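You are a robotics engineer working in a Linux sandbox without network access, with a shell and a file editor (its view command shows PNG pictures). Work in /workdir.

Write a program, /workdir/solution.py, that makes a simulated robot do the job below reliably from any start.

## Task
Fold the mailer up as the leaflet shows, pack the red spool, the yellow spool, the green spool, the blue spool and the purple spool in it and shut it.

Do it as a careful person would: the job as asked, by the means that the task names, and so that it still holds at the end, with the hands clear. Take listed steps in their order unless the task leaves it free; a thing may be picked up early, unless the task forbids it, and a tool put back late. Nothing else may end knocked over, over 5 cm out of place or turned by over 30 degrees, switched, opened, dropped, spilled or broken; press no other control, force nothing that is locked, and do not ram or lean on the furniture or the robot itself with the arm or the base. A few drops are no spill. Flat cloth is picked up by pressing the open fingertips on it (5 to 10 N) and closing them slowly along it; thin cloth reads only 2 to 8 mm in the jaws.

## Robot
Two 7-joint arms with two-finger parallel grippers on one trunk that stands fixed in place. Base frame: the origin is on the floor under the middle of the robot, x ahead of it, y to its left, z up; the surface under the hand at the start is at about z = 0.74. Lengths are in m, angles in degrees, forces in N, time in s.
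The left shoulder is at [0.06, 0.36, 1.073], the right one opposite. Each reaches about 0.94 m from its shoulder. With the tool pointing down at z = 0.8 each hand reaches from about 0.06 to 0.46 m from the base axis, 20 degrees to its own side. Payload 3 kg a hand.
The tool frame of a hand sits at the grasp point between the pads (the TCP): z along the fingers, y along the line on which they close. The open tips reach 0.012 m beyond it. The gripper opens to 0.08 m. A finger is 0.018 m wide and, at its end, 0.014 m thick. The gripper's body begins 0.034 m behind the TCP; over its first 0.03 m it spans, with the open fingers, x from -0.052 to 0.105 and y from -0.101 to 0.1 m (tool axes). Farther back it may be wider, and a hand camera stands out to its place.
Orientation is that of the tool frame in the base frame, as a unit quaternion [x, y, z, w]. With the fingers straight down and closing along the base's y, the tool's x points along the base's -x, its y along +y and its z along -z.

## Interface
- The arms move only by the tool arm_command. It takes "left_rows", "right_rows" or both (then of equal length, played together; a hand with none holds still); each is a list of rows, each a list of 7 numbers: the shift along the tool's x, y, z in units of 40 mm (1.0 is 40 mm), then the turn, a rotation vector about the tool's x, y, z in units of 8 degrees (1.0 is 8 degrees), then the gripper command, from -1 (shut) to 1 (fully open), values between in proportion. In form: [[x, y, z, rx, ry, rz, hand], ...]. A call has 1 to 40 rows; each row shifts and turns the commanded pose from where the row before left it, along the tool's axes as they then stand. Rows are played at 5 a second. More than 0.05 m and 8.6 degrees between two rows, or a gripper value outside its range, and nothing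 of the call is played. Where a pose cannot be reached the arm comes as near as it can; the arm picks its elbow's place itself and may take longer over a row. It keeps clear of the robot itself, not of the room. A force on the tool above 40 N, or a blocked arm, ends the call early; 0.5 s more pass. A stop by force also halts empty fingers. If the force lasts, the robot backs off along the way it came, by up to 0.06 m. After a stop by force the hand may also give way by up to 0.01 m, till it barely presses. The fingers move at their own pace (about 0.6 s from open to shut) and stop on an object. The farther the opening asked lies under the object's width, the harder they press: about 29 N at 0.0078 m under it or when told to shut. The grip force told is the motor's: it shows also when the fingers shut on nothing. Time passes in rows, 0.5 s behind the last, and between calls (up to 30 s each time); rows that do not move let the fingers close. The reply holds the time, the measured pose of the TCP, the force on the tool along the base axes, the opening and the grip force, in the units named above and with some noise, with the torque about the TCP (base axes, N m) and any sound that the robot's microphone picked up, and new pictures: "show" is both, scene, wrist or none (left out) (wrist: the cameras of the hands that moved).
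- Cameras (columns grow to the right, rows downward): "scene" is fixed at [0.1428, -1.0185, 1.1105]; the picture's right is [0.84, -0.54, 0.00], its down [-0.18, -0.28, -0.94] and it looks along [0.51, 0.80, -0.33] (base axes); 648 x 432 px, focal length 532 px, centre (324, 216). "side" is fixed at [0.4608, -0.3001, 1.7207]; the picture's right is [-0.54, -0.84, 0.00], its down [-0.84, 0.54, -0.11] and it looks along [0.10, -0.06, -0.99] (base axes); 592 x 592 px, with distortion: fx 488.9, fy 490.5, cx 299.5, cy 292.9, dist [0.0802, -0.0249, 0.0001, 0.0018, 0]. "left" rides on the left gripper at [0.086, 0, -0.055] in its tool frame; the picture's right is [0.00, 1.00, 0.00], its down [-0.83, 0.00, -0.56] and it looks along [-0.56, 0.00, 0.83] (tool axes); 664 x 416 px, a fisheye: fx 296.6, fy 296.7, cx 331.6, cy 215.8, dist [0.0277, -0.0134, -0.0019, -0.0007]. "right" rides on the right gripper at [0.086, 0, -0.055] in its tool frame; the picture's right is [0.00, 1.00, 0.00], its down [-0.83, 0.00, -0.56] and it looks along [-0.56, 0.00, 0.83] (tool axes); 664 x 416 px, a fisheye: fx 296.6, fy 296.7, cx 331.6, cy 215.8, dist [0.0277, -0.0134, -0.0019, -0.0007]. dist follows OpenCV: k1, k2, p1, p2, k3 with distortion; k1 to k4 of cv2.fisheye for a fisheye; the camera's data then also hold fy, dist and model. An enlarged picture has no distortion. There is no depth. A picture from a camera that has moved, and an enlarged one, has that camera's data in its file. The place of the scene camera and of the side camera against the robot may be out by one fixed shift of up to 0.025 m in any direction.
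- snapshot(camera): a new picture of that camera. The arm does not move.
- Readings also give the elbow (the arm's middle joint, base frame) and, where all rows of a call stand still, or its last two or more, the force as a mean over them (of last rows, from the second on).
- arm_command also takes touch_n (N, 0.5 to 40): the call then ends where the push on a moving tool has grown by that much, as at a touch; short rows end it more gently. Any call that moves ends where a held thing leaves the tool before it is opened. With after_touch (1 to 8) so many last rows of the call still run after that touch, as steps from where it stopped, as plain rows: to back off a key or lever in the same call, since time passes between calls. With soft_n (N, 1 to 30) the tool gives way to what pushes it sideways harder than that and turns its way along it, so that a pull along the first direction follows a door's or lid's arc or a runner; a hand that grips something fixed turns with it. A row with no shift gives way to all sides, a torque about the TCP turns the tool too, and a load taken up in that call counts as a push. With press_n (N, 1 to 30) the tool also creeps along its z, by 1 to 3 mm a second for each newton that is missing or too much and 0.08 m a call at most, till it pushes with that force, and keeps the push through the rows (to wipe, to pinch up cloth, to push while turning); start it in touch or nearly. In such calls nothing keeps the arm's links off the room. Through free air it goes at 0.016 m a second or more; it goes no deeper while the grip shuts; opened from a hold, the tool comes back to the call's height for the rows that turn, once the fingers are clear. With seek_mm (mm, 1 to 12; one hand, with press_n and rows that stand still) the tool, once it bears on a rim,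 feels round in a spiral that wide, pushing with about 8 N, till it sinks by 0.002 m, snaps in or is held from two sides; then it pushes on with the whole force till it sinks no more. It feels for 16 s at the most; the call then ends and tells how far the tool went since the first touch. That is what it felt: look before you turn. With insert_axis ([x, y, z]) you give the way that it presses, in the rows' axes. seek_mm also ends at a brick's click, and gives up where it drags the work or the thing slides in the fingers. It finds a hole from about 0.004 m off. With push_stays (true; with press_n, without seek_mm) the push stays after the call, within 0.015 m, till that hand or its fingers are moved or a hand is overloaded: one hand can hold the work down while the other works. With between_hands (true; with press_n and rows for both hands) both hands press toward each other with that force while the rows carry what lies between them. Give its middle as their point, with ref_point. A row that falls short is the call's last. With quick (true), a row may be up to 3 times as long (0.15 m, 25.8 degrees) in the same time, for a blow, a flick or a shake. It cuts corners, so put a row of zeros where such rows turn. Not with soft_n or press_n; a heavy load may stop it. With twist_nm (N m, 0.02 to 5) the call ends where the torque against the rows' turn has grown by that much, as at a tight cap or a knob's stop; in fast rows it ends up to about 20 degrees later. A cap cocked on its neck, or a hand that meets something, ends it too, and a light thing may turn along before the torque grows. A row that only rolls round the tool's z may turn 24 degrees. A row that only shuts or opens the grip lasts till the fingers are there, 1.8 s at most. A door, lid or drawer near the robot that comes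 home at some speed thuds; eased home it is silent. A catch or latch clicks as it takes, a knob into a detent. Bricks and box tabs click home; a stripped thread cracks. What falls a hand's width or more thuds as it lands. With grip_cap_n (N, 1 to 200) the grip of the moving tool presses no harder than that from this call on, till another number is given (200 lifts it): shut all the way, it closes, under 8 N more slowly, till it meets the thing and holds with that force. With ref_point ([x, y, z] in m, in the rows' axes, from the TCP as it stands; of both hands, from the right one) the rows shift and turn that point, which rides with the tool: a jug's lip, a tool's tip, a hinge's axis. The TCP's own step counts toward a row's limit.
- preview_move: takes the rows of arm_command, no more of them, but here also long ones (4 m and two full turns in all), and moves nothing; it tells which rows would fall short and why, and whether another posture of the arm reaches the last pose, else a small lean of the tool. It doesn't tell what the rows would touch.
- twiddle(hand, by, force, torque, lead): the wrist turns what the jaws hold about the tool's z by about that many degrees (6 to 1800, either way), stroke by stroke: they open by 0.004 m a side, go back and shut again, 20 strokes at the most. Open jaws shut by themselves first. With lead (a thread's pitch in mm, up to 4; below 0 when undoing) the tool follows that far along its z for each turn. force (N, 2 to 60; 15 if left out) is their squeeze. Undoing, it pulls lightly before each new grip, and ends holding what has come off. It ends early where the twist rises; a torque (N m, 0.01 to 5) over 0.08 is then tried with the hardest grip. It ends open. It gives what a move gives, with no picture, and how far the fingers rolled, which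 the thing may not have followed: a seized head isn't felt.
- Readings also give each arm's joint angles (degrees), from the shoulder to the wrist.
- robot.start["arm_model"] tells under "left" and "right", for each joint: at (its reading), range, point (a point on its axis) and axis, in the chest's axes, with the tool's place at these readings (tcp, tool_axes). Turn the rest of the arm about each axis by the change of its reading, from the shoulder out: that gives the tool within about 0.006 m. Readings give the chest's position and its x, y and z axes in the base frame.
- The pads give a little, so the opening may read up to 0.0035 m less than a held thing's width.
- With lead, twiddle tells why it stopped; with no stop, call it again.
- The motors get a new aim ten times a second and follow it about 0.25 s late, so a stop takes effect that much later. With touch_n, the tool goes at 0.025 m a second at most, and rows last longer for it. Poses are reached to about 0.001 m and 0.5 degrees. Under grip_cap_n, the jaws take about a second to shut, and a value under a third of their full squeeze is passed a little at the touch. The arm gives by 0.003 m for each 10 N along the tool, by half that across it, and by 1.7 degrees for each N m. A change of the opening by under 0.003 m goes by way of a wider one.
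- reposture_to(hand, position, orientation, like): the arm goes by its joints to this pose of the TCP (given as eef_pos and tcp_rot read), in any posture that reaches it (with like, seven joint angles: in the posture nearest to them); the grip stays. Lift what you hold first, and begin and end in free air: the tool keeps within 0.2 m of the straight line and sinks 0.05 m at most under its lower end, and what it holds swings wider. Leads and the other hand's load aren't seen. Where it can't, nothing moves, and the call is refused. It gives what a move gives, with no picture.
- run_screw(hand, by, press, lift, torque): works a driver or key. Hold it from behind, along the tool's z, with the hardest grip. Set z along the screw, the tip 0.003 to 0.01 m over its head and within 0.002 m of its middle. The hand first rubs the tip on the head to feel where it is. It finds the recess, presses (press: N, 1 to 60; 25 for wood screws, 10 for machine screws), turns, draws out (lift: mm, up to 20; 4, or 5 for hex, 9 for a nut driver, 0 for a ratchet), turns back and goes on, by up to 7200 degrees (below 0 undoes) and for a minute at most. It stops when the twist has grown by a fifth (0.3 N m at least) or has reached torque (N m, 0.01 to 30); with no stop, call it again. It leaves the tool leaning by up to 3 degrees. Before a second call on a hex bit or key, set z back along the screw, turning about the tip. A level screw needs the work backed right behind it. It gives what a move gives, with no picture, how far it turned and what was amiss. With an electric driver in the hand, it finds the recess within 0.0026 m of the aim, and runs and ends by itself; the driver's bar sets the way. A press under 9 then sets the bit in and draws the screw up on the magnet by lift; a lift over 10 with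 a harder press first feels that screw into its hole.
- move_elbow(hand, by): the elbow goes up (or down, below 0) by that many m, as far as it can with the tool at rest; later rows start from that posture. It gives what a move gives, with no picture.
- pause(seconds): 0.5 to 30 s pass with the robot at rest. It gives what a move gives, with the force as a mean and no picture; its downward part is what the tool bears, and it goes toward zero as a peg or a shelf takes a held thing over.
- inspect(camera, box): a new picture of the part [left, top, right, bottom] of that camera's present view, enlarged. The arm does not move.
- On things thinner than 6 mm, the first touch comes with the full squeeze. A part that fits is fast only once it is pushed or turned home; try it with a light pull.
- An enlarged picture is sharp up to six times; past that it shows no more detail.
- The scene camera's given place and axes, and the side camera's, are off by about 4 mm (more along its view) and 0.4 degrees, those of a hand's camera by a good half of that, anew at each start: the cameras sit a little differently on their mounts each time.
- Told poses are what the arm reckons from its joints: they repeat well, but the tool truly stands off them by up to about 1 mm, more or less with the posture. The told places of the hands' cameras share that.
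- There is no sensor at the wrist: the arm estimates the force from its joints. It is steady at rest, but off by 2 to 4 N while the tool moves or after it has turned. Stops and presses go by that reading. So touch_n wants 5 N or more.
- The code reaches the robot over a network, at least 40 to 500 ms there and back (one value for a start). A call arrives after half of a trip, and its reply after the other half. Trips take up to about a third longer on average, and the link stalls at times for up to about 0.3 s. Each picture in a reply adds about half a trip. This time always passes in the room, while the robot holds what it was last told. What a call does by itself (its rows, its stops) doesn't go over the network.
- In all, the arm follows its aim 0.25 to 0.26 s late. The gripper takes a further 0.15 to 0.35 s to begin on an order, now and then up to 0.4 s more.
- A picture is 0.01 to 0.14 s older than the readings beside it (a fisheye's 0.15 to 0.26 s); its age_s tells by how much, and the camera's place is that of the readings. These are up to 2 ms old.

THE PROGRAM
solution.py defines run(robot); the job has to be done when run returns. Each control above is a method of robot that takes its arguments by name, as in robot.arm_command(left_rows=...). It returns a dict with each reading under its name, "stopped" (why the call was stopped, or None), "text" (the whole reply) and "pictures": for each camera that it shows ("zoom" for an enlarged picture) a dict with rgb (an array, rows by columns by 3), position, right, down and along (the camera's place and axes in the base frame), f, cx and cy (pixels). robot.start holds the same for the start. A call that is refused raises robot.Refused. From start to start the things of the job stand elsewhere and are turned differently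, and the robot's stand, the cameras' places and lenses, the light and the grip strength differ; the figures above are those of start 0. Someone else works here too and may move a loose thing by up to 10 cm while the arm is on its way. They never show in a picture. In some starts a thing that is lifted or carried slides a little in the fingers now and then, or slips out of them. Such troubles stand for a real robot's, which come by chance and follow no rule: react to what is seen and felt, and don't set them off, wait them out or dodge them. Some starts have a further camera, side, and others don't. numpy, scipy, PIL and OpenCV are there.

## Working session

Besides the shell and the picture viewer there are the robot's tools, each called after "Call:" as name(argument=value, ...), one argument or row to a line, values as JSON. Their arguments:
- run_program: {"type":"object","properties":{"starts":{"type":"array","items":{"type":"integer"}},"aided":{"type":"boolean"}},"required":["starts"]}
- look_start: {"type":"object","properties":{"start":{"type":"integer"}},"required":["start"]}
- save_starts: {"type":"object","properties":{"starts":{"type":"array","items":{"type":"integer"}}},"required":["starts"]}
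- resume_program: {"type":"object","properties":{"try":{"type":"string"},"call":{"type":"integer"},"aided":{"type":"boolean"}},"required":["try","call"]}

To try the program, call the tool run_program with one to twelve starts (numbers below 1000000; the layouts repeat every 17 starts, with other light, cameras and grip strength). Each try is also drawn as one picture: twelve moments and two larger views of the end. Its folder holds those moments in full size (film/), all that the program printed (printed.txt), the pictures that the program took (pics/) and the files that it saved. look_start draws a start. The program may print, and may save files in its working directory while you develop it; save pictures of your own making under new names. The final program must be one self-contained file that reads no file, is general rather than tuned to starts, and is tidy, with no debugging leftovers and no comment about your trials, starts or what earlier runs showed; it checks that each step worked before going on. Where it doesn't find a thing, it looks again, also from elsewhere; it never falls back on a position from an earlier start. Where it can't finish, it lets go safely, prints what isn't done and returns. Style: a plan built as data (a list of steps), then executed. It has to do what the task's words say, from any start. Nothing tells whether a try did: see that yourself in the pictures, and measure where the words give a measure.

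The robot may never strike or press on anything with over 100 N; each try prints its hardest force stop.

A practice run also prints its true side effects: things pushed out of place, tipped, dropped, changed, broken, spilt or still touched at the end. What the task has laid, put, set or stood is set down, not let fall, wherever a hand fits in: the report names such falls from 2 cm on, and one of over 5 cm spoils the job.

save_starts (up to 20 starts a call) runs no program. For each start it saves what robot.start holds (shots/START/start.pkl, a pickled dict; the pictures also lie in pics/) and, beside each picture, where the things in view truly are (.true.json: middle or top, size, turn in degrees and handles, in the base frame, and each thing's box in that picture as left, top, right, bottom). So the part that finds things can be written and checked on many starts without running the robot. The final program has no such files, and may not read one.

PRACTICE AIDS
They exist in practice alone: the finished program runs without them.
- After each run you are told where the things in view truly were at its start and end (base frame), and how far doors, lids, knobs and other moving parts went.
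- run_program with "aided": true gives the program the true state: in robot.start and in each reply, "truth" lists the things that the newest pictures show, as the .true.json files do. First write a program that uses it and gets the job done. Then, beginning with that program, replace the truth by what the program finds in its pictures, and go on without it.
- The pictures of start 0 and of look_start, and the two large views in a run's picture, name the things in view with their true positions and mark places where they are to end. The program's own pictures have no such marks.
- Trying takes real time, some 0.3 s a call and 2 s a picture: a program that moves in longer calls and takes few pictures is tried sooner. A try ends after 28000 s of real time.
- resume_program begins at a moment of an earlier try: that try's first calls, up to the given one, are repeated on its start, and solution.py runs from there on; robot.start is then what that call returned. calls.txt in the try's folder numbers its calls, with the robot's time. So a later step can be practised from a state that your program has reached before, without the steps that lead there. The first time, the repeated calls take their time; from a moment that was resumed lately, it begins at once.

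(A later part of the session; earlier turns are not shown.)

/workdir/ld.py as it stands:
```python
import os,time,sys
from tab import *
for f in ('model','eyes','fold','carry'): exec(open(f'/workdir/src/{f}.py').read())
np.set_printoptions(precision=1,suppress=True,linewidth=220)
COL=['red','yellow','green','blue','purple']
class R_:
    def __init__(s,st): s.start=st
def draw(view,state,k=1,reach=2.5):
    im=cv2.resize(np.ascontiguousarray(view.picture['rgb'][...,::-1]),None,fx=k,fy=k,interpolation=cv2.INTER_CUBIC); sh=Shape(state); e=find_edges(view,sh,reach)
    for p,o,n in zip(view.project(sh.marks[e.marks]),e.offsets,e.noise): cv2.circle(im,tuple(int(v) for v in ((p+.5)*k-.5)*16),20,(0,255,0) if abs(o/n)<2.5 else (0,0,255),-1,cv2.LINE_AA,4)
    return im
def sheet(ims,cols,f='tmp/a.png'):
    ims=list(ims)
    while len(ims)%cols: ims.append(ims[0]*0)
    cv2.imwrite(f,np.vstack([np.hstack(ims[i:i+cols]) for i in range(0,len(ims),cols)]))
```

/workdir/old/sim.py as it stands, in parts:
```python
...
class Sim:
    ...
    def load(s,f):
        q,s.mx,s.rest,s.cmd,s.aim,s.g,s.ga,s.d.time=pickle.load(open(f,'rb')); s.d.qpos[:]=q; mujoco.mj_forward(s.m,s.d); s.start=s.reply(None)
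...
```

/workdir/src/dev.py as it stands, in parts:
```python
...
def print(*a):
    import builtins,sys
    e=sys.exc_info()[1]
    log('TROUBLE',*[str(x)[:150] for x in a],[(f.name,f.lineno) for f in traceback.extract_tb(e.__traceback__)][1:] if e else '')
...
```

Call:
run_program(
  starts=[140,142,143,144,145,147,148,149,151,152],
  aided=true,
)

```text
start 140: the program ran to its end; ended at 524 s after 268 calls; force stops 0; side effects: none; picture: runs/067_start140/film.png
truly, at the start (base frame, m): mailer middle [0.587, -0.38, 0.741], turned -87.0 degrees; red spool middle [0.352, -0.516, 0.751], turned -60.0 degrees; mailer inside top [0.589, -0.38, 0.743], turned -87.0 degrees; yellow spool middle [0.621, -0.616, 0.751], turned -124.0 degrees; green spool middle [0.451, -0.551, 0.751], turned 124.0 degrees; blue spool middle [0.522, -0.064, 0.751], turned 173.0 degrees; purple spool middle [0.444, -0.237, 0.751], turned -148.0 degrees; mailer right front ear middle [0.502, -0.499, 0.741], turned to -0.0 degrees (shut 90.0, open 0.0); folded blue t-shirt middle [0.736, 0.066, 0.77], turned -89.0 degrees; mailer inner wall middle [0.447, -0.388, 0.741], turned to 0.0 degrees (shut 90.0, open 0.0); mailer wall top middle [0.472, -0.387, 0.741], turned to -0.0 degrees (shut 90.0, open 0.0); mailer front wall middle [0.498, -0.385, 0.741], turned to -0.0 degrees (shut 90.0, open 0.0); mailer right side middle [0.594, -0.494, 0.741], turned to 0.0 degrees (shut 90.0, open 0.0); folded yellow t-shirt middle [0.741, 0.072, 0.75], turned -91.0 degrees; mailer left side middle [0.58, -0.266, 0.741], turned to 0.0 degrees (shut 90.0, open 0.0); mailer left front ear middle [0.489, -0.271, 0.741], turned to -0.0 degrees (shut 90.0, open 0.0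)
truly, at the end (base frame, m): mailer middle [0.485, -0.18, 0.741], turned -94.0 degrees; red spool middle [0.483, -0.128, 0.754], turned -64.0 degrees; mailer inside top [0.486, -0.18, 0.743], turned -94.0 degrees; yellow spool middle [0.479, -0.178, 0.754], turned -128.0 degrees; green spool middle [0.473, -0.227, 0.754], turned 120.0 degrees; blue spool middle [0.518, -0.211, 0.754], turned -103.0 degrees; purple spool middle [0.526, -0.149, 0.754], turned -61.0 degrees; folded blue t-shirt middle [0.736, 0.066, 0.77], turned -89.0 degrees; folded yellow t-shirt middle [0.741, 0.072, 0.75], turned -91.0 degrees; mailer left side middle [0.491, -0.088, 0.764], turned to 89.3 degrees (shut 90.0, open 0.0); mailer right side middle [0.478, -0.271, 0.764], turned to 89.3 degrees (shut 90.0, open 0.0); mailer right lid wing middle [0.483, -0.263, 0.769], turned to 102.6 degrees (shut 90.0, open 0.0); mailer left lid wing middle [0.495, -0.097, 0.769], turned to 102.6 degrees (shut 90.0, open 0.0); mailer right back ear middle [0.543, -0.25, 0.764], turned to 89.4 degrees (shut 90.0, open 0.0); mailer left front ear middle [0.426, -0.112, 0.764], turned to 89.6 degrees (shut 90.0, open 0.0); mailer left back ear middle [0.553, -0.118, 0.764], turned to 89.4 degrees (shut 90.0, open 0.0)
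truly, parts that move: mailer right front ear turns from 90 (shut) to 0 (open) degrees: -0 at the start, -9.9 to 128.3 on the way, 89.6 at the end; mailer inner wall turns from 90 (shut) to 0 (open) degrees: 0 at the start, -1.5 to 108.1 on the way, 93.8 at the end; mailer wall top turns from 90 (shut) to 0 (open) degrees: -0 at the start, -0 to 86.4 on the way, 85.3 at the end; mailer front wall turns from 90 (shut) to 0 (open) degrees: -0 at the start, -0 to 90.9 on the way, 89.4 at the end; mailer right side turns from 90 (shut) to 0 (open) degrees: 0 at the start, -0.2 to 139.2 on the way, 89.3 at the end; mailer left side turns from 90 (shut) to 0 (open) degrees: 0 at the start, -0.2 to 138 on the way, 89.3 at the end; mailer left front ear turns from 90 (shut) to 0 (open) degrees: -0 at the start, -7.4 to 130.7 on the way, 89.6 at the end; mailer right back ear turns from 90 (shut) to 0 (open) degrees: 0 at the start, -9.8 to 158.7 on the way, 89.4 at the end

start 142: the program ran to its end; ended at 553 s after 265 calls; force stops 0; side effects: none; picture: runs/067_start142/film.png
truly, at the start (base frame, m): mailer middle [0.49, -0.44, 0.741], turned -89.0 degrees; red spool middle [0.494, -0.636, 0.751], turned 79.0 degrees; mailer inside top [0.491, -0.44, 0.743], turned -89.0 degrees; yellow spool middle [0.64, -0.627, 0.751], turned 148.0 degrees; green spool middle [0.374, -0.618, 0.751], turned 136.0 degrees; blue spool middle [0.555, -0.247, 0.751], turned 123.0 degrees; purple spool middle [0.635, -0.197, 0.751], turned 139.0 degrees; mailer wall top middle [0.375, -0.442, 0.741], turned to -0.0 degrees (shut 90.0, open 0.0); mailer front wall middle [0.401, -0.441, 0.741], turned to -0.0 degrees (shut 90.0, open 0.0); mailer inner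 wall middle [0.349, -0.442, 0.741], turned to 0.0 degrees (shut 90.0, open 0.0); mailer right front ear middle [0.4, -0.555, 0.741], turned to -0.0 degrees (shut 90.0, open 0.0); mailer right side middle [0.492, -0.554, 0.741], turned to 0.0 degrees (shut 90.0, open 0.0); mailer left front ear middle [0.396, -0.327, 0.741], turned to -0.0 degrees (shut 90.0, open 0.0); mailer left side middle [0.488, -0.325, 0.741], turned to 0.0 degrees (shut 90.0, open 0.0); mailer back wall middle [0.579, -0.438, 0.741], turned to -0.0 degrees (shut 90.0, open 0.0); mailer right back ear middle [0.581, -0.552, 0.741], turned to 0.0 degrees (shut 90.0, open 0.0)
truly, at the end (base frame, m): mailer middle [0.475, -0.2, 0.741], turned -94.0 degrees; red spool middle [0.47, -0.149, 0.754], turned 91.0 degrees; mailer inside top [0.476, -0.2, 0.743], turned -94.0 degrees; yellow spool middle [0.466, -0.2, 0.754], turned 144.0 degrees; blue spool middle [0.511, -0.234, 0.754], turned -179.0 degrees; purple spool middle [0.516, -0.17, 0.754], turned 180.0 degrees; mailer right side middle [0.468, -0.291, 0.764], turned to 89.4 degrees (shut 90.0, open 0.0); folded blue t-shirt middle [0.736, 0.016, 0.77], turned -89.0 degrees; mailer right lid wing middle [0.473, -0.283, 0.769], turned to 102.6 degrees (shut 90.0, open 0.0); mailer right back ear middle [0.533, -0.27, 0.764], turned to 89.5 degrees (shut 90.0, open 0.0); folded yellow t-shirt middle [0.741, 0.022, 0.75], turned -91.0 degrees; mailer left side middle [0.481, -0.108, 0.764], turned to 89.4 degrees (shut 90.0, open 0.0); mailer left lid wing middle [0.485, -0.117, 0.769], turned to 102.6 degrees (shut 90.0, open 0.0)
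truly, parts that move: mailer wall top turns from 90 (shut) to 0 (open) degrees: -0 at the start, -0 to 85.8 on the way, 84.9 at the end; mailer front wall turns from 90 (shut) to 0 (open) degrees: -0 at the start, -0 to 90.9 on the way, 89.4 at the end; mailer inner wall turns from 90 (shut) to 0 (open) degrees: 0 at the start, -0.3 to 108.2 on the way, 94.2 at the end; mailer right front ear turns from 90 (shut) to 0 (open) degrees: -0 at the start, -9 to 132.5 on the way, 89.6 at the end; mailer right side turns from 90 (shut) to 0 (open) degrees: 0 at the start, -0.2 to 138.7 on the way, 89.4 at the end; mailer left front ear turns from 90 (shut) to 0 (open) degrees: -0 at the start, -9.8 to 133 on the way, 89.6 at the end; mailer left side turns from 90 (shut) to 0 (open) degrees: 0 at the start, -0.2 to 139.2 on the way, 89.4 at the end; mailer back wall turns from 90 (shut) to 0 (open) degrees: -0 at the start, -0.3 to 90.6 on the way, 87.3 at the end

start 143: the program ran to its end; ended at 608 s after 268 calls; force stops 1, the hardest at 40 N; side effects: none; picture: runs/067_start143/film.png
truly, at the start (base frame, m): mailer middle [0.529, -0.43, 0.741], turned -81.0 degrees; red spool middle [0.423, -0.673, 0.751], turned -166.0 degrees; mailer inside top [0.531, -0.429, 0.743], turned -81.0 degrees; yellow spool middle [0.356, -0.597, 0.751], turned 73.0 degrees; green spool middle [0.678, -0.599, 0.751], turned 137.0 degrees; blue spool middle [0.481, -0.254, 0.751], turned 103.0 degrees; purple spool middle [0.61, -0.153, 0.751], turned -26.0 degrees; mailer right front ear middle [0.456, -0.557, 0.741], turned to -0.0 degrees (shut 90.0, open 0.0); mailer inner wall middle [0.39, -0.451, 0.741], turned to 0.0 degrees (shut 90.0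, open 0.0); mailer wall top middle [0.415, -0.448, 0.741], turned to -0.0 degrees (shut 90.0, open 0.0); mailer front wall middle [0.441, -0.444, 0.741], turned to -0.0 degrees (shut 90.0, open 0.0); mailer right side middle [0.547, -0.543, 0.741], turned to 0.0 degrees (shut 90.0, open 0.0); mailer left front ear middle [0.421, -0.331, 0.741], turned to -0.0 degrees (shut 90.0, open 0.0); mailer right back ear middle [0.634, -0.529, 0.741], turned to 0.0 degrees (shut 90.0, open 0.0); folded blue t-shirt middle [0.736, 0.016, 0.77], turned -89.0 degrees; mailer left side middle [0.511, -0.317, 0.741], turned to 0.0 degrees (shut 90.0, open 0.0)
truly, at the end (base frame, m): mailer middle [0.484, -0.195, 0.741], turned -93.0 degrees; red spool middle [0.48, -0.144, 0.754], turned -169.0 degrees; mailer inside top [0.485, -0.195, 0.743], turned -93.0 degrees; yellow spool middle [0.477, -0.193, 0.754], turned 71.0 degrees; green spool middle [0.478, -0.242, 0.754], turned 134.0 degrees; blue spool middle [0.522, -0.228, 0.754], turned -170.0 degrees; purple spool middle [0.523, -0.165, 0.754], turned 17.0 degrees; folded blue t-shirt middle [0.736, 0.016, 0.77], turned -89.0 degrees; mailer right side middle [0.479, -0.287, 0.764], turned to 89.4 degrees (shut 90.0, open 0.0); mailer right lid wing middle [0.484, -0.278, 0.769], turned to 102.7 degrees (shut 90.0, open 0.0); mailer right back ear middle [0.544, -0.264, 0.764], turned to 89.4 degrees (shut 90.0, open 0.0); folded yellow t-shirt middle [0.741, 0.022, 0.75], turned -91.0 degrees; mailer left side middle [0.488, -0.103, 0.764], turned to 89.4 degrees (shut 90.0, open 0.0); mailer left lid wing middle [0.493, -0.112, 0.769], turned to 102.7 degrees (shut 90.0, open 0.0)
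truly, parts that move: mailer right front ear turns from 90 (shut) to 0 (open) degrees: -0 at the start, -9 to 121.3 on the way, 89.6 at the end; mailer inner wall turns from 90 (shut) to 0 (open) degrees: 0 at the start, -1.4 to 108.4 on the way, 93.3 at the end; mailer wall top turns from 90 (shut) to 0 (open) degrees: -0 at the start, -0 to 87.1 on the way, 85.8 at the end; mailer front wall turns from 90 (shut) to 0 (open) degrees: -0 at the start, -0 to 90.9 on the way, 89.4 at the end; mailer right side turns from 90 (shut) to 0 (open) degrees: 0 at the start, -0.1 to 138.8 on the way, 89.4 at the end; mailer left front ear turns from 90 (shut) to 0 (open) degrees: -0 at the start, -9.1 to 131.3 on the way, 89.6 at the end; mailer right back ear turns from 90 (shut) to 0 (open) degrees: 0 at the start, -9 to 159.9 on the way, 89.4 at the end; mailer left side turns from 90 (shut) to 0 (open) degrees: 0 at the start, -0.1 to 138.8 on the way, 89.4 at the end

start 144: the program ran to its end; ended at 499 s after 257 calls; force stops 1, the hardest at 40 N; side effects: none; picture: runs/067_start144/film.png
truly, at the start (base frame, m): mailer middle [0.534, -0.403, 0.742], turned -85.0 degrees; red spool middle [0.391, -0.581, 0.751], turned -5.0 degrees; mailer inside top [0.536, -0.403, 0.743], turned -85.0 degrees; yellow spool middle [0.681, -0.585, 0.751], turned 85.0 degrees; green spool middle [0.595, -0.618, 0.751], turned 160.0 degrees; blue spool middle [0.577, -0.198, 0.751], turned 33.0 degrees; purple spool middle [0.498, -0.095, 0.751], turned 25.0 degrees; mailer left side middle [0.524, -0.29, 0.742], turned to -0.0 degrees (shut 90.0, open 0.0); mailer left front ear middle [0.432, -0.298, 0.742], turned to -0.0 degrees (shut 90.0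, open 0.0); mailer right front ear middle [0.453, -0.525, 0.742], turned to -0.0 degrees (shut 90.0, open 0.0); mailer inner wall middle [0.394, -0.416, 0.742], turned to 0.0 degrees (shut 90.0, open 0.0); mailer left back ear middle [0.612, -0.282, 0.742], turned to 0.0 degrees (shut 90.0, open 0.0); mailer wall top middle [0.419, -0.414, 0.742], turned to 0.0 degrees (shut 90.0, open 0.0); folded blue t-shirt middle [0.736, 0.066, 0.77], turned -89.0 degrees; mailer front wall middle [0.445, -0.412, 0.742], turned to -0.1 degrees (shut 90.0, open 0.0); folded yellow t-shirt middle [0.741, 0.072, 0.75], turned -91.0 degrees
truly, at the end (base frame, m): mailer middle [0.479, -0.177, 0.741], turned -93.0 degrees; red spool middle [0.473, -0.126, 0.754], turned -9.0 degrees; mailer inside top [0.481, -0.177, 0.743], turned -93.0 degrees; yellow spool middle [0.471, -0.175, 0.754], turned 81.0 degrees; green spool middle [0.466, -0.226, 0.754], turned 157.0 degrees; blue spool middle [0.516, -0.208, 0.754], turned 105.0 degrees; purple spool middle [0.52, -0.145, 0.754], turned 113.0 degrees; folded blue t-shirt middle [0.736, 0.066, 0.77], turned -89.0 degrees; folded yellow t-shirt middle [0.741, 0.072, 0.75], turned -91.0 degrees; leaflet middle [0.907, -0.395, 0.873], turned -84.0 degrees; mailer left side middle [0.484, -0.085, 0.764], turned to 89.2 degrees (shut 90.0, open 0.0); mailer right side middle [0.474, -0.269, 0.764], turned to 89.2 degrees (shut 90.0, open 0.0); mailer left lid wing middle [0.488, -0.094, 0.77], turned to 102.6 degrees (shut 90.0, open 0.0); mailer right lid wing middle [0.479, -0.26, 0.77], turned to 102.6 degrees (shut 90.0, open 0.0); mailer right back ear middle [0.539, -0.247, 0.764], turned to 89.4 degrees (shut 90.0, open 0.0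); mailer left back ear middle [0.546, -0.114, 0.764], turned to 89.4 degrees (shut 90.0, open 0.0)
truly, parts that move: mailer left side turns from 90 (shut) to 0 (open) degrees: -0 at the start, -0.2 to 138.3 on the way, 89.2 at the end; mailer left front ear turns from 90 (shut) to 0 (open) degrees: -0 at the start, -7.9 to 128.5 on the way, 89.6 at the end; mailer right front ear turns from 90 (shut) to 0 (open) degrees: -0 at the start, -6.6 to 132.4 on the way, 89.6 at the end; mailer inner wall turns from 90 (shut) to 0 (open) degrees: 0 at the start, -0.2 to 108.1 on the way, 93.9 at the end; mailer left back ear turns from 90 (shut) to 0 (open) degrees: 0 at the start, -7.9 to 158.9 on the way, 89.4 at the end; mailer wall top turns from 90 (shut) to 0 (open) degrees: 0 at the start, 0 to 85.9 on the way, 85.2 at the end; mailer front wall turns from 90 (shut) to 0 (open) degrees: -0.1 at the start, -0.1 to 91 on the way, 89.4 at the end; mailer right side turns from 90 (shut) to 0 (open) degrees: -0 at the start, -0.2 to 137.6 on the way, 89.2 at the end

start 145: the program ran to its end; ended at 557 s after 258 calls; force stops 1, the hardest at 40 N; side effects: none; picture: runs/067_start145/film.png
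truly, at the start (base frame, m): mailer middle [0.538, -0.371, 0.741], turned -69.0 degrees; red spool middle [0.544, -0.568, 0.751], turned -3.0 degrees; mailer inside top [0.539, -0.371, 0.743], turned -69.0 degrees; yellow spool middle [0.657, -0.544, 0.751], turned -110.0 degrees; green spool middle [0.42, -0.554, 0.751], turned 93.0 degrees; blue spool middle [0.515, -0.116, 0.751], turned 23.0 degrees; purple spool middle [0.619, -0.074, 0.751], turned -94.0 degrees; mailer inner wall middle [0.406, -0.421, 0.741], turned to 0.0 degrees (shut 90.0, open 0.0); mailer wall top middle [0.43, -0.412, 0.741], turned to -0.0 degrees (shut 90.0, open 0.0); mailer front wall middle [0.454, -0.403, 0.741], turned to -0.0 degrees (shut 90.0, open 0.0); mailer right front ear middle [0.492, -0.51, 0.741], turned to -0.0 degrees (shut 90.0, open 0.0); mailer left front ear middle [0.412, -0.297, 0.741], turned to -0.0 degrees (shut 90.0, open 0.0); mailer right side middle [0.578, -0.478, 0.741], turned to 0.0 degrees (shut 90.0, open 0.0); mailer left side middle [0.497, -0.264, 0.741], turned to 0.0 degrees (shut 90.0, open 0.0); mailer left back ear middle [0.581, -0.233, 0.741], turned to 0.0 degrees (shut 90.0, open 0.0); mailer left lid wing middle [0.666, -0.212, 0.741], turned to 0.0 degrees (shut 90.0, open 0.0)
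truly, at the end (base frame, m): mailer middle [0.486, -0.182, 0.741], turned -91.0 degrees; red spool middle [0.48, -0.129, 0.754], turned -5.0 degrees; mailer inside top [0.487, -0.182, 0.743], turned -91.0 degrees; yellow spool middle [0.477, -0.181, 0.754], turned -111.0 degrees; blue spool middle [0.521, -0.214, 0.754], turned 82.0 degrees; purple spool middle [0.522, -0.152, 0.754], turned -5.0 degrees; folded blue t-shirt middle [0.786, 0.116, 0.77], turned -89.0 degrees; folded yellow t-shirt middle [0.791, 0.122, 0.75], turned -91.0 degrees; dobby lag middle [0.285, -0.77, 0.747], turned -180.0 degrees; mailer right side middle [0.484, -0.274, 0.764], turned to 89.3 degrees (shut 90.0, open 0.0); mailer right lid wing middle [0.489, -0.265, 0.769], turned to 102.6 degrees (shut 90.0, open 0.0); mailer left side middle [0.487, -0.09, 0.764], turned to 89.3 degrees (shut 90.0, open 0.0); mailer right back ear middle [0.548, -0.249, 0.764], turned to 89.5 degrees (shut 90.0, open 0.0); mailer left lid wing middle [0.492, -0.099, 0.769], turned to 102.6 degrees (shut 90.0, open 0.0); dobby lag middle [0.285, -0.83, 0.747], turned -180.0 degrees; mailer left back ear middle [0.55, -0.117, 0.764], turned to 89.5 degrees (shut 90.0, open 0.0)
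truly, parts that move: mailer inner wall turns from 90 (shut) to 0 (open) degrees: 0 at the start, -0.4 to 109 on the way, 94.2 at the end; mailer wall top turns from 90 (shut) to 0 (open) degrees: -0 at the start, -0 to 86 on the way, 84.9 at the end; mailer front wall turns from 90 (shut) to 0 (open) degrees: -0 at the start, -0 to 91.1 on the way, 89.4 at the end; mailer right front ear turns from 90 (shut) to 0 (open) degrees: -0 at the start, -11.2 to 120.2 on the way, 89.6 at the end; mailer left front ear turns from 90 (shut) to 0 (open) degrees: -0 at the start, -9.3 to 122.8 on the way, 89.6 at the end; mailer right side turns from 90 (shut) to 0 (open) degrees: 0 at the start, -0.1 to 139.8 on the way, 89.3 at the end; mailer left side turns from 90 (shut) to 0 (open) degrees: 0 at the start, -0.1 to 138.9 on the way, 89.3 at the end; mailer left back ear turns from 90 (shut) to 0 (open) degrees: 0 at the start, -9.3 to 159.2 on the way, 89.5 at the end

start 147: the program ran to its end; ended at 537 s after 281 calls; force stops 1, the hardest at 40 N; side effects: none; picture: runs/067_start147/film.png
truly, at the start (base frame, m): mailer middle [0.593, -0.32, 0.742], turned -68.0 degrees; red spool middle [0.451, -0.486, 0.751], turned 153.0 degrees; mailer inside top [0.595, -0.319, 0.743], turned -68.0 degrees; yellow spool middle [0.518, -0.505, 0.751], turned 12.0 degrees; green spool middle [0.643, -0.509, 0.751], turned -2.0 degrees; blue spool middle [0.473, -0.162, 0.751], turned -63.0 degrees; purple spool middle [0.595, -0.114, 0.751], turned 56.0 degrees; mailer left side middle [0.551, -0.213, 0.742], turned to -0.0 degrees (shut 90.0, open 0.0); dobby lag middle [0.335, -0.72, 0.747], turned -180.0 degrees; mailer right front ear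 middle [0.55, -0.459, 0.742], turned to -0.0 degrees (shut 90.0, open 0.0); mailer left back ear middle [0.634, -0.181, 0.742], turned to 0.0 degrees (shut 90.0, open 0.0); mailer left front ear middle [0.466, -0.247, 0.742], turned to -0.0 degrees (shut 90.0, open 0.0); mailer inner wall middle [0.462, -0.371, 0.742], turned to 0.0 degrees (shut 90.0, open 0.0); mailer wall top middle [0.486, -0.362, 0.742], turned to 0.0 degrees (shut 90.0, open 0.0); mailer front wall middle [0.51, -0.352, 0.742], turned to -0.1 degrees (shut 90.0, open 0.0); dobby lag middle [0.335, -0.78, 0.747], turned -180.0 degrees
truly, at the end (base frame, m): mailer middle [0.48, -0.182, 0.741], turned -89.0 degrees; red spool middle [0.469, -0.131, 0.754], turned 154.0 degrees; mailer inside top [0.481, -0.181, 0.743], turned -89.0 degrees; yellow spool middle [0.472, -0.179, 0.754], turned 14.0 degrees; green spool middle [0.473, -0.231, 0.754], turned -1.0 degrees; blue spool middle [0.517, -0.211, 0.754], turned 30.0 degrees; purple spool middle [0.515, -0.148, 0.754], turned 148.0 degrees; dobby lag middle [0.335, -0.72, 0.747], turned -180.0 degrees; dobby lag middle [0.335, -0.78, 0.747], turned -180.0 degrees; dobby lag middle [0.335, -0.84, 0.747], turned -180.0 degrees; folded blue t-shirt middle [0.836, 0.166, 0.77], turned -89.0 degrees; mailer right side middle [0.482, -0.273, 0.764], turned to 89.3 degrees (shut 90.0, open 0.0); folded yellow t-shirt middle [0.841, 0.172, 0.75], turned -91.0 degrees; mailer right lid wing middle [0.486, -0.265, 0.769], turned to 102.7 degrees (shut 90.0, open 0.0); mailer left side middle [0.477, -0.09, 0.764], turned to 89.3 degrees (shut 90.0, open 0.0); mailer left lid wing middle [0.482, -0.098, 0.769], turned to 102.6 degrees (shut 90.0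, open 0.0)
truly, parts that move: mailer left side turns from 90 (shut) to 0 (open) degrees: -0 at the start, -0.1 to 138.5 on the way, 89.3 at the end; mailer right front ear turns from 90 (shut) to 0 (open) degrees: -0 at the start, -10 to 133 on the way, 89.6 at the end; mailer left back ear turns from 90 (shut) to 0 (open) degrees: 0 at the start, -8.4 to 160.1 on the way, 89.5 at the end; mailer left front ear turns from 90 (shut) to 0 (open) degrees: -0 at the start, -8.4 to 132 on the way, 89.6 at the end; mailer inner wall turns from 90 (shut) to 0 (open) degrees: 0 at the start, 0 to 108.5 on the way, 93.1 at the end; mailer wall top turns from 90 (shut) to 0 (open) degrees: 0 at the start, 0 to 87.1 on the way, 86 at the end; mailer front wall turns from 90 (shut) to 0 (open) degrees: -0.1 at the start, -0.1 to 91 on the way, 89.4 at the end; mailer right side turns from 90 (shut) to 0 (open) degrees: -0 at the start, -0.1 to 139.2 on the way, 89.3 at the end

start 148: the program ran to its end; ended at 529 s after 257 calls; force stops 0; side effects: none; picture: runs/067_start148/film.png
truly, at the start (base frame, m): mailer middle [0.453, -0.404, 0.742], turned -88.0 degrees; red spool middle [0.384, -0.607, 0.751], turned -5.0 degrees; mailer inside top [0.454, -0.404, 0.743], turned -88.0 degrees; yellow spool middle [0.451, -0.63, 0.751], turned -149.0 degrees; green spool middle [0.568, -0.577, 0.751], turned 61.0 degrees; blue spool middle [0.529, -0.22, 0.751], turned -34.0 degrees; purple spool middle [0.624, -0.222, 0.751], turned 75.0 degrees; mailer right side middle [0.456, -0.518, 0.742], turned to -0.0 degrees (shut 90.0, open 0.0); mailer right front ear middle [0.365, -0.521, 0.742], turned to -0.0 degrees (shut 90.0, open 0.0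); mailer right back ear middle [0.545, -0.515, 0.742], turned to 0.0 degrees (shut 90.0, open 0.0); mailer front wall middle [0.363, -0.407, 0.742], turned to -0.1 degrees (shut 90.0, open 0.0); mailer wall top middle [0.338, -0.408, 0.742], turned to 0.0 degrees (shut 90.0, open 0.0); mailer inner wall middle [0.312, -0.409, 0.742], turned to 0.0 degrees (shut 90.0, open 0.0); mailer back wall middle [0.542, -0.401, 0.742], turned to -0.0 degrees (shut 90.0, open 0.0); mailer right lid wing middle [0.632, -0.502, 0.742], turned to 0.0 degrees (shut 90.0, open 0.0); mailer left side middle [0.449, -0.29, 0.742], turned to -0.0 degrees (shut 90.0, open 0.0)
truly, at the end (base frame, m): mailer middle [0.471, -0.21, 0.741], turned -95.0 degrees; mailer inside top [0.473, -0.21, 0.743], turned -95.0 degrees; yellow spool middle [0.464, -0.21, 0.754], turned -155.0 degrees; green spool middle [0.46, -0.257, 0.754], turned 54.0 degrees; blue spool middle [0.504, -0.243, 0.754], turned 5.0 degrees; purple spool middle [0.511, -0.182, 0.754], turned 161.0 degrees; folded blue t-shirt middle [0.686, 0.016, 0.77], turned -89.0 degrees; folded yellow t-shirt middle [0.691, 0.022, 0.75], turned -91.0 degrees; mailer right side middle [0.463, -0.301, 0.764], turned to 89.2 degrees (shut 90.0, open 0.0); mailer right back ear middle [0.528, -0.281, 0.764], turned to 89.4 degrees (shut 90.0, open 0.0); mailer right lid wing middle [0.468, -0.293, 0.77], turned to 102.7 degrees (shut 90.0, open 0.0); leaflet middle [0.891, -0.365, 0.873], turned -80.0 degrees; mailer left side middle [0.479, -0.118, 0.764], turned to 89.2 degrees (shut 90.0, open 0.0)
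truly, parts that move: mailer right side turns from 90 (shut) to 0 (open) degrees: -0 at the start, -0.2 to 137.4 on the way, 89.2 at the end; mailer right front ear turns from 90 (shut) to 0 (open) degrees: -0 at the start, -6.2 to 133.2 on the way, 89.6 at the end; mailer right back ear turns from 90 (shut) to 0 (open) degrees: 0 at the start, -6.2 to 160.6 on the way, 89.4 at the end; mailer front wall turns from 90 (shut) to 0 (open) degrees: -0.1 at the start, -0.1 to 90.8 on the way, 89.3 at the end; mailer wall top turns from 90 (shut) to 0 (open) degrees: 0 at the start, 0 to 87.2 on the way, 86.2 at the end; mailer inner wall turns from 90 (shut) to 0 (open) degrees: 0 at the start, -0.4 to 108.6 on the way, 92.8 at the end; mailer back wall turns from 90 (shut) to 0 (open) degrees: -0 at the start, -0.3 to 90.6 on the way, 87.3 at the end; mailer right lid wing turns from 90 (shut) to 0 (open) degrees: 0 at the start, -2.9 to 172 on the way, 102.7 at the end

start 149: the program ran to its end; ended at 535 s after 256 calls; force stops 0; side effects: none; picture: runs/067_start149/film.png
truly, at the start (base frame, m): mailer middle [0.638, -0.323, 0.741], turned -71.0 degrees; red spool middle [0.615, -0.53, 0.751], turned -140.0 degrees; mailer inside top [0.64, -0.322, 0.743], turned -71.0 degrees; yellow spool middle [0.461, -0.483, 0.751], turned 27.0 degrees; green spool middle [0.737, -0.511, 0.751], turned 92.0 degrees; blue spool middle [0.524, -0.137, 0.751], turned -73.0 degrees; purple spool middle [0.69, -0.071, 0.751], turned -94.0 degrees; mailer left side middle [0.6, -0.215, 0.741], turned to 0.0 degrees (shut 90.0, open 0.0); mailer left back ear middle [0.684, -0.186, 0.741], turned to 0.0 degrees (shut 90.0, open 0.0); mailer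 left front ear middle [0.513, -0.246, 0.741], turned to -0.0 degrees (shut 90.0, open 0.0); mailer left lid wing middle [0.769, -0.166, 0.741], turned to 0.0 degrees (shut 90.0, open 0.0); mailer inner wall middle [0.505, -0.369, 0.741], turned to 0.0 degrees (shut 90.0, open 0.0); mailer wall top middle [0.529, -0.361, 0.741], turned to -0.0 degrees (shut 90.0, open 0.0); folded blue t-shirt middle [0.836, 0.116, 0.77], turned -89.0 degrees; mailer front wall middle [0.554, -0.352, 0.741], turned to -0.0 degrees (shut 90.0, open 0.0); mailer right front ear middle [0.589, -0.461, 0.741], turned to -0.0 degrees (shut 90.0, open 0.0)
truly, at the end (base frame, m): mailer middle [0.477, -0.178, 0.741], turned -92.0 degrees; red spool middle [0.469, -0.126, 0.754], turned -141.0 degrees; mailer inside top [0.479, -0.178, 0.743], turned -92.0 degrees; yellow spool middle [0.467, -0.175, 0.754], turned 26.0 degrees; green spool middle [0.469, -0.226, 0.754], turned 90.0 degrees; blue spool middle [0.513, -0.209, 0.754], turned 12.0 degrees; purple spool middle [0.515, -0.149, 0.754], turned 8.0 degrees; dobby lag middle [0.335, -0.77, 0.747], turned -180.0 degrees; dobby lag middle [0.335, -0.83, 0.747], turned -180.0 degrees; mailer left side middle [0.481, -0.086, 0.764], turned to 89.2 degrees (shut 90.0, open 0.0); mailer right side middle [0.474, -0.27, 0.764], turned to 89.2 degrees (shut 90.0, open 0.0); folded blue t-shirt middle [0.836, 0.116, 0.77], turned -89.0 degrees; mailer left lid wing middle [0.485, -0.095, 0.77], turned to 102.7 degrees (shut 90.0, open 0.0); mailer right lid wing middle [0.478, -0.261, 0.77], turned to 102.7 degrees (shut 90.0, open 0.0); mailer right back ear middle [0.538, -0.247, 0.764], turned to 89.4 degrees (shut 90.0, open 0.0);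 dobby lag middle [0.335, -0.89, 0.747], turned -180.0 degrees
truly, parts that move: mailer left side turns from 90 (shut) to 0 (open) degrees: 0 at the start, -0.2 to 139.5 on the way, 89.2 at the end; mailer left back ear turns from 90 (shut) to 0 (open) degrees: 0 at the start, -10.5 to 158.9 on the way, 89.4 at the end; mailer left front ear turns from 90 (shut) to 0 (open) degrees: -0 at the start, -10.5 to 136.1 on the way, 89.6 at the end; mailer left lid wing turns from 90 (shut) to 0 (open) degrees: 0 at the start, 0 to 172 on the way, 102.7 at the end; mailer inner wall turns from 90 (shut) to 0 (open) degrees: 0 at the start, -0.3 to 108 on the way, 93.1 at the end; mailer wall top turns from 90 (shut) to 0 (open) degrees: -0 at the start, -0 to 87.2 on the way, 86 at the end; mailer front wall turns from 90 (shut) to 0 (open) degrees: -0 at the start, -0 to 90.9 on the way, 89.3 at the end; mailer right front ear turns from 90 (shut) to 0 (open) degrees: -0 at the start, -8.5 to 132.1 on the way, 89.6 at the end

start 151: the program ran to its end; ended at 507 s after 266 calls; force stops 1, the hardest at 40 N; side effects: none; picture: runs/067_start151/film.png
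truly, at the start (base frame, m): mailer middle [0.524, -0.366, 0.741], turned -94.0 degrees; red spool middle [0.421, -0.538, 0.751], turned 90.0 degrees; mailer inside top [0.525, -0.366, 0.743], turned -94.0 degrees; yellow spool middle [0.639, -0.544, 0.751], turned -153.0 degrees; green spool middle [0.516, -0.542, 0.751], turned 96.0 degrees; blue spool middle [0.607, -0.081, 0.751], turned 100.0 degrees; purple spool middle [0.536, -0.123, 0.751], turned -163.0 degrees; mailer left front ear middle [0.44, -0.246, 0.741], turned to -0.0 degrees (shut 90.0, open 0.0); mailer left side middle [0.532, -0.252, 0.741], turned to 0.0 degrees (shut 90.0, open 0.0); mailer right front ear middle [0.424, -0.473, 0.741], turned to -0.0 degrees (shut 90.0, open 0.0); mailer left back ear middle [0.62, -0.258, 0.741], turned to 0.0 degrees (shut 90.0, open 0.0); mailer inner wall middle [0.384, -0.356, 0.741], turned to 0.0 degrees (shut 90.0, open 0.0); mailer wall top middle [0.409, -0.358, 0.741], turned to -0.0 degrees (shut 90.0, open 0.0); mailer front wall middle [0.435, -0.36, 0.741], turned to -0.0 degrees (shut 90.0, open 0.0); mailer right side middle [0.516, -0.48, 0.741], turned to 0.0 degrees (shut 90.0, open 0.0); mailer left lid wing middle [0.706, -0.274, 0.741], turned to 0.0 degrees (shut 90.0, open 0.0)
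truly, at the end (base frame, m): mailer middle [0.478, -0.18, 0.741], turned -93.0 degrees; red spool middle [0.472, -0.128, 0.754], turned 87.0 degrees; mailer inside top [0.48, -0.18, 0.743], turned -93.0 degrees; yellow spool middle [0.469, -0.178, 0.754], turned -126.0 degrees; green spool middle [0.467, -0.227, 0.754], turned 94.0 degrees; blue spool middle [0.515, -0.213, 0.754], turned 157.0 degrees; purple spool middle [0.516, -0.15, 0.754], turned -77.0 degrees; folded blue t-shirt middle [0.786, 0.116, 0.77], turned -89.0 degrees; folded yellow t-shirt middle [0.791, 0.122, 0.75], turned -91.0 degrees; dobby lag middle [0.285, -0.77, 0.747], turned -180.0 degrees; mailer right side middle [0.473, -0.272, 0.764], turned to 89.6 degrees (shut 90.0, open 0.0); mailer left side middle [0.483, -0.089, 0.764], turned to 89.6 degrees (shut 90.0, open 0.0); mailer right lid wing middle [0.478, -0.264, 0.768], turned to 102.6 degrees (shut 90.0, open 0.0); mailer right back ear middle [0.538, -0.25, 0.764], turned to 89.5 degrees (shut 90.0, open 0.0); mailer left lid wing middle [0.487, -0.097, 0.768], turned to 102.6 degrees (shut 90.0, open 0.0); dobby lag middle [0.285, -0.83, 0.747], turned -180.0 degrees
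truly, parts that move: mailer left front ear turns from 90 (shut) to 0 (open) degrees: -0 at the start, -8.6 to 132 on the way, 89.6 at the end; mailer left side turns from 90 (shut) to 0 (open) degrees: 0 at the start, -0.2 to 138.6 on the way, 89.6 at the end; mailer right front ear turns from 90 (shut) to 0 (open) degrees: -0 at the start, -7.4 to 130.5 on the way, 89.6 at the end; mailer left back ear turns from 90 (shut) to 0 (open) degrees: 0 at the start, -8.6 to 160.5 on the way, 89.5 at the end; mailer inner wall turns from 90 (shut) to 0 (open) degrees: 0 at the start, -0.3 to 108.7 on the way, 94.4 at the end; mailer wall top turns from 90 (shut) to 0 (open) degrees: -0 at the start, -0 to 85.8 on the way, 84.7 at the end; mailer front wall turns from 90 (shut) to 0 (open) degrees: -0 at the start, -0 to 90.7 on the way, 89.4 at the end; mailer right side turns from 90 (shut) to 0 (open) degrees: 0 at the start, -0.2 to 138 on the way, 89.6 at the end

start 152: the program ran to its end; ended at 587 s after 293 calls; force stops 3, the hardest at 40 N; side effects: none; picture: runs/067_start152/film.png
truly, at the start (base frame, m): mailer middle [0.546, -0.307, 0.742], turned 69.0 degrees; red spool middle [0.652, -0.541, 0.751], turned 47.0 degrees; mailer inside top [0.545, -0.306, 0.743], turned 69.0 degrees; yellow spool middle [0.749, -0.528, 0.751], turned 97.0 degrees; green spool middle [0.534, -0.51, 0.751], turned 39.0 degrees; blue spool middle [0.59, -0.087, 0.751], turned -104.0 degrees; purple spool middle [0.785, -0.151, 0.751], turned -111.0 degrees; mailer right lid wing middle [0.419, -0.147, 0.741], turned to 0.0 degrees (shut 90.0, open 0.0); mailer right back ear middle [0.504, -0.169, 0.742], turned to 0.0 degrees (shut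 90.0, open 0.0); mailer right side middle [0.587, -0.2, 0.742], turned to -0.0 degrees (shut 90.0, open 0.0); mailer left back ear middle [0.423, -0.382, 0.742], turned to 0.0 degrees (shut 90.0, open 0.0); mailer left side middle [0.505, -0.413, 0.742], turned to -0.0 degrees (shut 90.0, open 0.0); mailer lid middle [0.384, -0.245, 0.741], turned to 0.0 degrees (shut 90.0, open 0.0); mailer back wall middle [0.463, -0.275, 0.742], turned to -0.0 degrees (shut 90.0, open 0.0); mailer left lid wing middle [0.345, -0.341, 0.741], turned to 0.0 degrees (shut 90.0, open 0.0); mailer lid flap middle [0.31, -0.217, 0.741], turned to -0.0 degrees (shut 90.0, open 0.0)
truly, at the end (base frame, m): mailer middle [0.477, -0.18, 0.741], turned -91.0 degrees; red spool middle [0.471, -0.126, 0.754], turned 59.0 degrees; mailer inside top [0.479, -0.18, 0.743], turned -91.0 degrees; yellow spool middle [0.468, -0.178, 0.754], turned 96.0 degrees; green spool middle [0.469, -0.228, 0.754], turned 38.0 degrees; blue spool middle [0.514, -0.212, 0.754], turned -36.0 degrees; purple spool middle [0.514, -0.15, 0.754], turned -21.0 degrees; folded blue t-shirt middle [0.786, 0.066, 0.77], turned -89.0 degrees; folded yellow t-shirt middle [0.791, 0.072, 0.75], turned -91.0 degrees; mailer right side middle [0.476, -0.272, 0.764], turned to 89.4 degrees (shut 90.0, open 0.0); mailer left side middle [0.478, -0.088, 0.764], turned to 89.4 degrees (shut 90.0, open 0.0); mailer right lid wing middle [0.48, -0.263, 0.769], turned to 102.7 degrees (shut 90.0, open 0.0); mailer left lid wing middle [0.483, -0.097, 0.769], turned to 102.7 degrees (shut 90.0, open 0.0); mailer right back ear middle [0.539, -0.247, 0.764], turned to 89.5 degrees (shut 90.0, open 0.0); dobby lag middle [0.285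, -0.82, 0.747], turned -180.0 degrees; mailer left back ear middle [0.541, -0.114, 0.764], turned to 89.5 degrees (shut 90.0, open 0.0)
truly, parts that move: mailer right lid wing turns from 90 (shut) to 0 (open) degrees: 0 at the start, -1.6 to 172 on the way, 102.7 at the end; mailer right back ear turns from 90 (shut) to 0 (open) degrees: 0 at the start, -10 to 160.6 on the way, 89.5 at the end; mailer right side turns from 90 (shut) to 0 (open) degrees: -0 at the start, -0.3 to 139.2 on the way, 89.4 at the end; mailer left back ear turns from 90 (shut) to 0 (open) degrees: 0 at the start, -9.7 to 161.5 on the way, 89.5 at the end; mailer left side turns from 90 (shut) to 0 (open) degrees: -0 at the start, -0.2 to 139.1 on the way, 89.4 at the end; mailer lid turns from 90 (shut) to 0 (open) degrees: 0 at the start, -1.3 to 94 on the way, 94 at the end; mailer back wall turns from 90 (shut) to 0 (open) degrees: -0 at the start, -0.4 to 90.6 on the way, 87.3 at the end; mailer left lid wing turns from 90 (shut) to 0 (open) degrees: 0 at the start, 0 to 172 on the way, 102.7 at the end
```

```bash
cd /workdir && ./tr 067 2 10; for d in runs/067_*; do echo $d; grep '^ \.' $d/log.txt | tail -1 | cut -c1-120; done; cp -r src old/src_067
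```

```text
== 067_start140
== 067_start142
== 067_start143
== 067_start144
== 067_start145
== 067_start147
== 067_start148
== 067_start149
== 067_start151
== 067_start152
runs/067_start140
 .268 524s 485,-180,-4 bw87 lw103 rw103 t0 | [-459.  -19.  215.] F[-1. -2. -0.] o69.4 g0 j-3 | [431. 136. 216.] F[2. 0. 
runs/067_start142
 .265 553s 475,-200,-4 bw87 lw103 rw103 t0 | [-481.   -8.  214.] F[ 0. -2.  1.] o69.8 g0 j-2 | [411. 145. 214.] F[ 2. -0
runs/067_start143
 .268 608s 484,-195,-3 bw87 lw103 rw103 t0 | [-475.   -8.  215.] F[ 2.  1. -0.] o69.8 g0 j-3 | [418. 128. 217.] F[-1.  1
runs/067_start144
 .257 499s 479,-177,-3 bw87 lw103 rw103 t0 | [-457.   -3.  215.] F[2. 2. 1.] o70.0 g0 j-3 | [436. 134. 214.] F[-1. -2. -
runs/067_start145
 .258 557s 486,-182,-1 bw87 lw103 rw103 t0 | [-462.    7.  215.] F[ 2. -0.  0.] o69.8 g0 j-3 | [436. 111. 214.] F[-0.  1
runs/067_start147
 .281 537s 480,-182,1 bw87 lw103 rw103 t0 | [-461.   29.  216.] F[-1.  0.  4.] o69.6 g0 j-3 | [440. 101. 215.] F[-1.  0.
runs/067_start148
 .257 529s 471,-210,-5 bw87 rw103 t0 | [-491.  -14.  215.] F[2. 3. 1.] o69.6 g0 j-2 | [397. 154. 215.] F[ 1. -0.  0.] o6
runs/067_start149
 .256 535s 477,-178,-2 bw87 lw103 rw103 t0 | [-458.    6.  215.] F[-0. -1. -1.] o69.9 g0 j-3 | [437. 128. 215.] F[ 1. -1
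runs/067_start151
 .266 507s 478,-180,-3 bw87 lw103 rw103 t0 | [-460.   -3.  215.] F[-2. -1. -1.] o69.6 g0 j-4 | [433. 136. 215.] F[-1. -0
runs/067_start152
 .293 587s 477,-180,-1 bw87 lw103 rw103 t0 | [-461.   16.  216.] F[1. 1. 2.] o69.8 g0 j-9 | [437. 123. 214.] F[-2. -0.  
```

View /workdir/runs/067_start152/film.png

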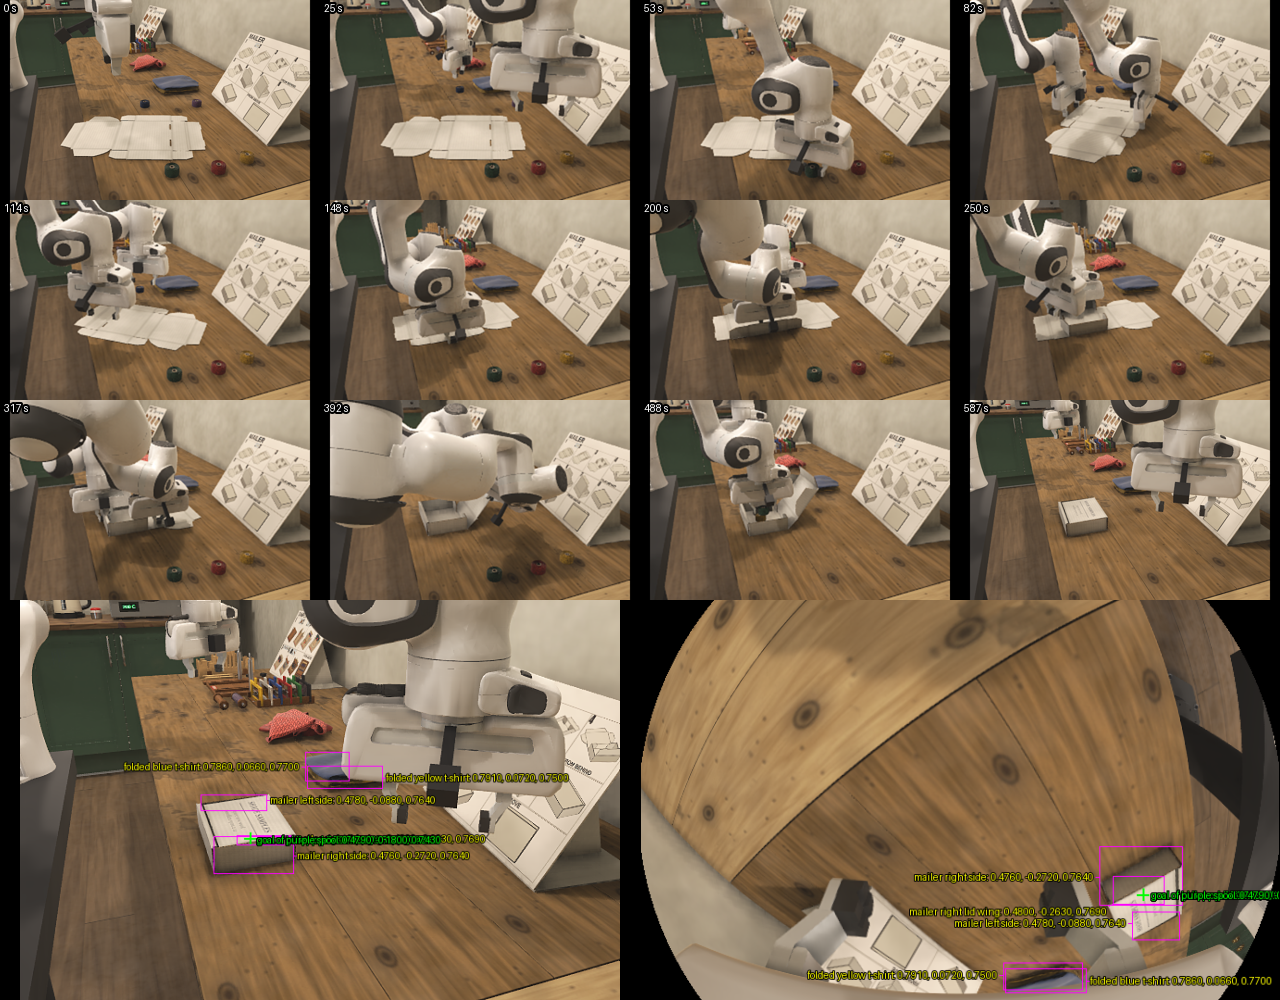

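```bash
cd /workdir && cat lk.py | head -40; cat > mv.py <<'E'
import sys,glob,pickle,numpy as np
np.set_printoptions(precision=0,suppress=True)
for d in sorted(sum([glob.glob(f'runs/{a}*') for a in sys.argv[1:]],[])):
    try: f=open(d+'/looks.pkl','rb')
    except: continue
    last={}; out=[]
    while True:
        try: r=pickle.load(f)
        except EOFError: break
        if 'locate' in r or r['truth'] is None: continue
        for c,p in {**r['spools'],'mailer':r['truth'][:3]}.items():
            if c in last and np.hypot(*(p-last[c])[:2])>(8 if c!='mailer' else 12) and c not in r['step'] and not (c=='mailer' and 'bring' in r['step']): out.append(f"{c}@{r['call']}({r['step'][:14]}){(p-last[c])[:2]}")
            last[c]=p
    print(d[5:],*out)
E
python3 mv.py 058 067
```

```text
exec(open("ld.py").read())
exec(open('src/plan.py').read())
AB={k:''.join(w[0] for w in k.split()) for k in CREASES}
def recs(run):
    f=open(sorted(glob.glob(f'runs/{run}*'))[-1]+'/looks.pkl','rb'); out=[]
    while True:
        try: out.append(pickle.load(f))
        except EOFError: return out
def V(r):
    p=dict(r['picture']); p['rgb']=cv2.imdecode(p['rgb'],1); v=View(r['hand'],p,r['hands'],r['wood']); v.mount(r['mount']); return v
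PAL=np.uint8([(40,70,110),(200,200,200),(0,0,255),(0,255,255),(0,200,0),(255,0,0),(255,0,200)])
def bgr(v): return np.ascontiguousarray(v.picture['rgb'][...,::-1])
def sh(st): return ' '.join(f"{AB[k]}{v:.0f}" for k,v in zip(CREASES,st[3:]) if abs(v)>1.5)
def jobs(run):
    f=open(sorted(glob.glob(f'runs/{run}*'))[-1]+'/jobs.pkl','rb'); out=[]
    while True:
        try: out.append(pickle.load(f))
        except EOFError: return out
_recs=recs
def recs(run): return [r for r in _recs(run) if 'picture' in r]
def locs(run):
    R=_recs(run); out=[]
    for i,r in enumerate(R):
        if 'locate' in r: out.append((r,[q for q in R[:i] if 'picture' in q][-r['locate']:]))
    return out
def mkjob(g,cl,st):
    j=Job.__new__(Job); j.cluttered=cl; j.mounts={h:np.zeros(6) for h in HANDS}
    for r in g: j.mounts[r['hand']]=r['mount']
    j.take(st); return j
_W={}
def woods(run):
    if run not in _W:
        R=[r for r in _recs(run) if 'picture' in r]; _W[run]={h:V({**next(r for r in R if r['hand']==h),'wood':None}).wood for h in HANDS}
    return _W[run]
def recs(run):
    R=[r for r in _recs(run) if 'picture' in r]
    if run[:3]<='057':
        for r in R: r['wood']=woods(run)[r['hand']]
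    return R
def locs(run):
058_start119 purple@15(bring the blan)[-98. 167.] blue@24(bring the blan)[-139.  244.]
058_start120 purple@15(bring the blan)[ 11. 180.] blue@24(bring the blan)[  -3. -277.] red@33(bring the blan)[-180.  594.]
058_start121 purple@15(bring the blan)[ -8. 197.] blue@24(bring the blan)[-169.  319.] yellow@33(bring the blan)[-12. -16.] green@42(bring the blan)[-93. 650.]
058_start122 purple@15(bring the blan)[ 15. 168.] blue@24(bring the blan)[-202.  189.] red@33(bring the blan)[  2. -18.]
058_start124 blue@15(bring the blan)[-34. 181.] purple@24(bring the blan)[-51. 218.] red@33(bring the blan)[  2. -17.]
058_start129 purple@15(bring the blan)[ 2. 72.] blue@24(bring the blan)[-220.  162.] red@33(bring the blan)[-170.  -23.] green@42(bring the blan)[-266.   18.]
058_start133 purple@15(bring the blan)[-20. 155.] blue@24(bring the blan)[-57. 244.]
058_start135 blue@15(bring the blan)[ 40. 158.] purple@24(bring the blan)[-230.  240.] green@33(bring the blan)[ -3. -17.]
067_start140 blue@15(bring the blan)[13. 89.] purple@24(bring the blan)[-18. 267.]
067_start142 purple@15(bring the blan)[-58. 203.] blue@24(bring the blan)[-48. 272.] red@33(bring the blan)[68. -2.]
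067_start143 purple@15(bring the blan)[-31. 154.] blue@24(bring the blan)[-45. 263.]
067_start144 purple@15(bring the blan)[ 36. 121.] blue@24(bring the blan)[-119.  242.]
067_start145 purple@15(bring the blan)[ -1. 100.] blue@24(bring the blan)[ 19. 142.]
067_start147 purple@15(bring the blan)[ -1. 140.] blue@24(bring the blan)[-48. 192.] yellow@33(bring the blan)[205.  -1.] green@42(bring the blan)[147.  39.]
067_start148 blue@15(bring the blan)[  1. 217.] purple@24(bring the blan)[-170.  236.]
067_start149 purple@15(bring the blan)[-1. 98.] blue@24(bring the blan)[ 10. 164.]
067_start151 blue@15(bring the blan)[  0. 107.] purple@24(bring the blan)[ -6. 154.] green@33(bring the blan)[203.  -3.]
067_start152 blue@15(bring the blan)[ 25. 160.] purple@24(bring the blan)[-248.  239.] green@33(bring the blan)[  0. -17.]
```

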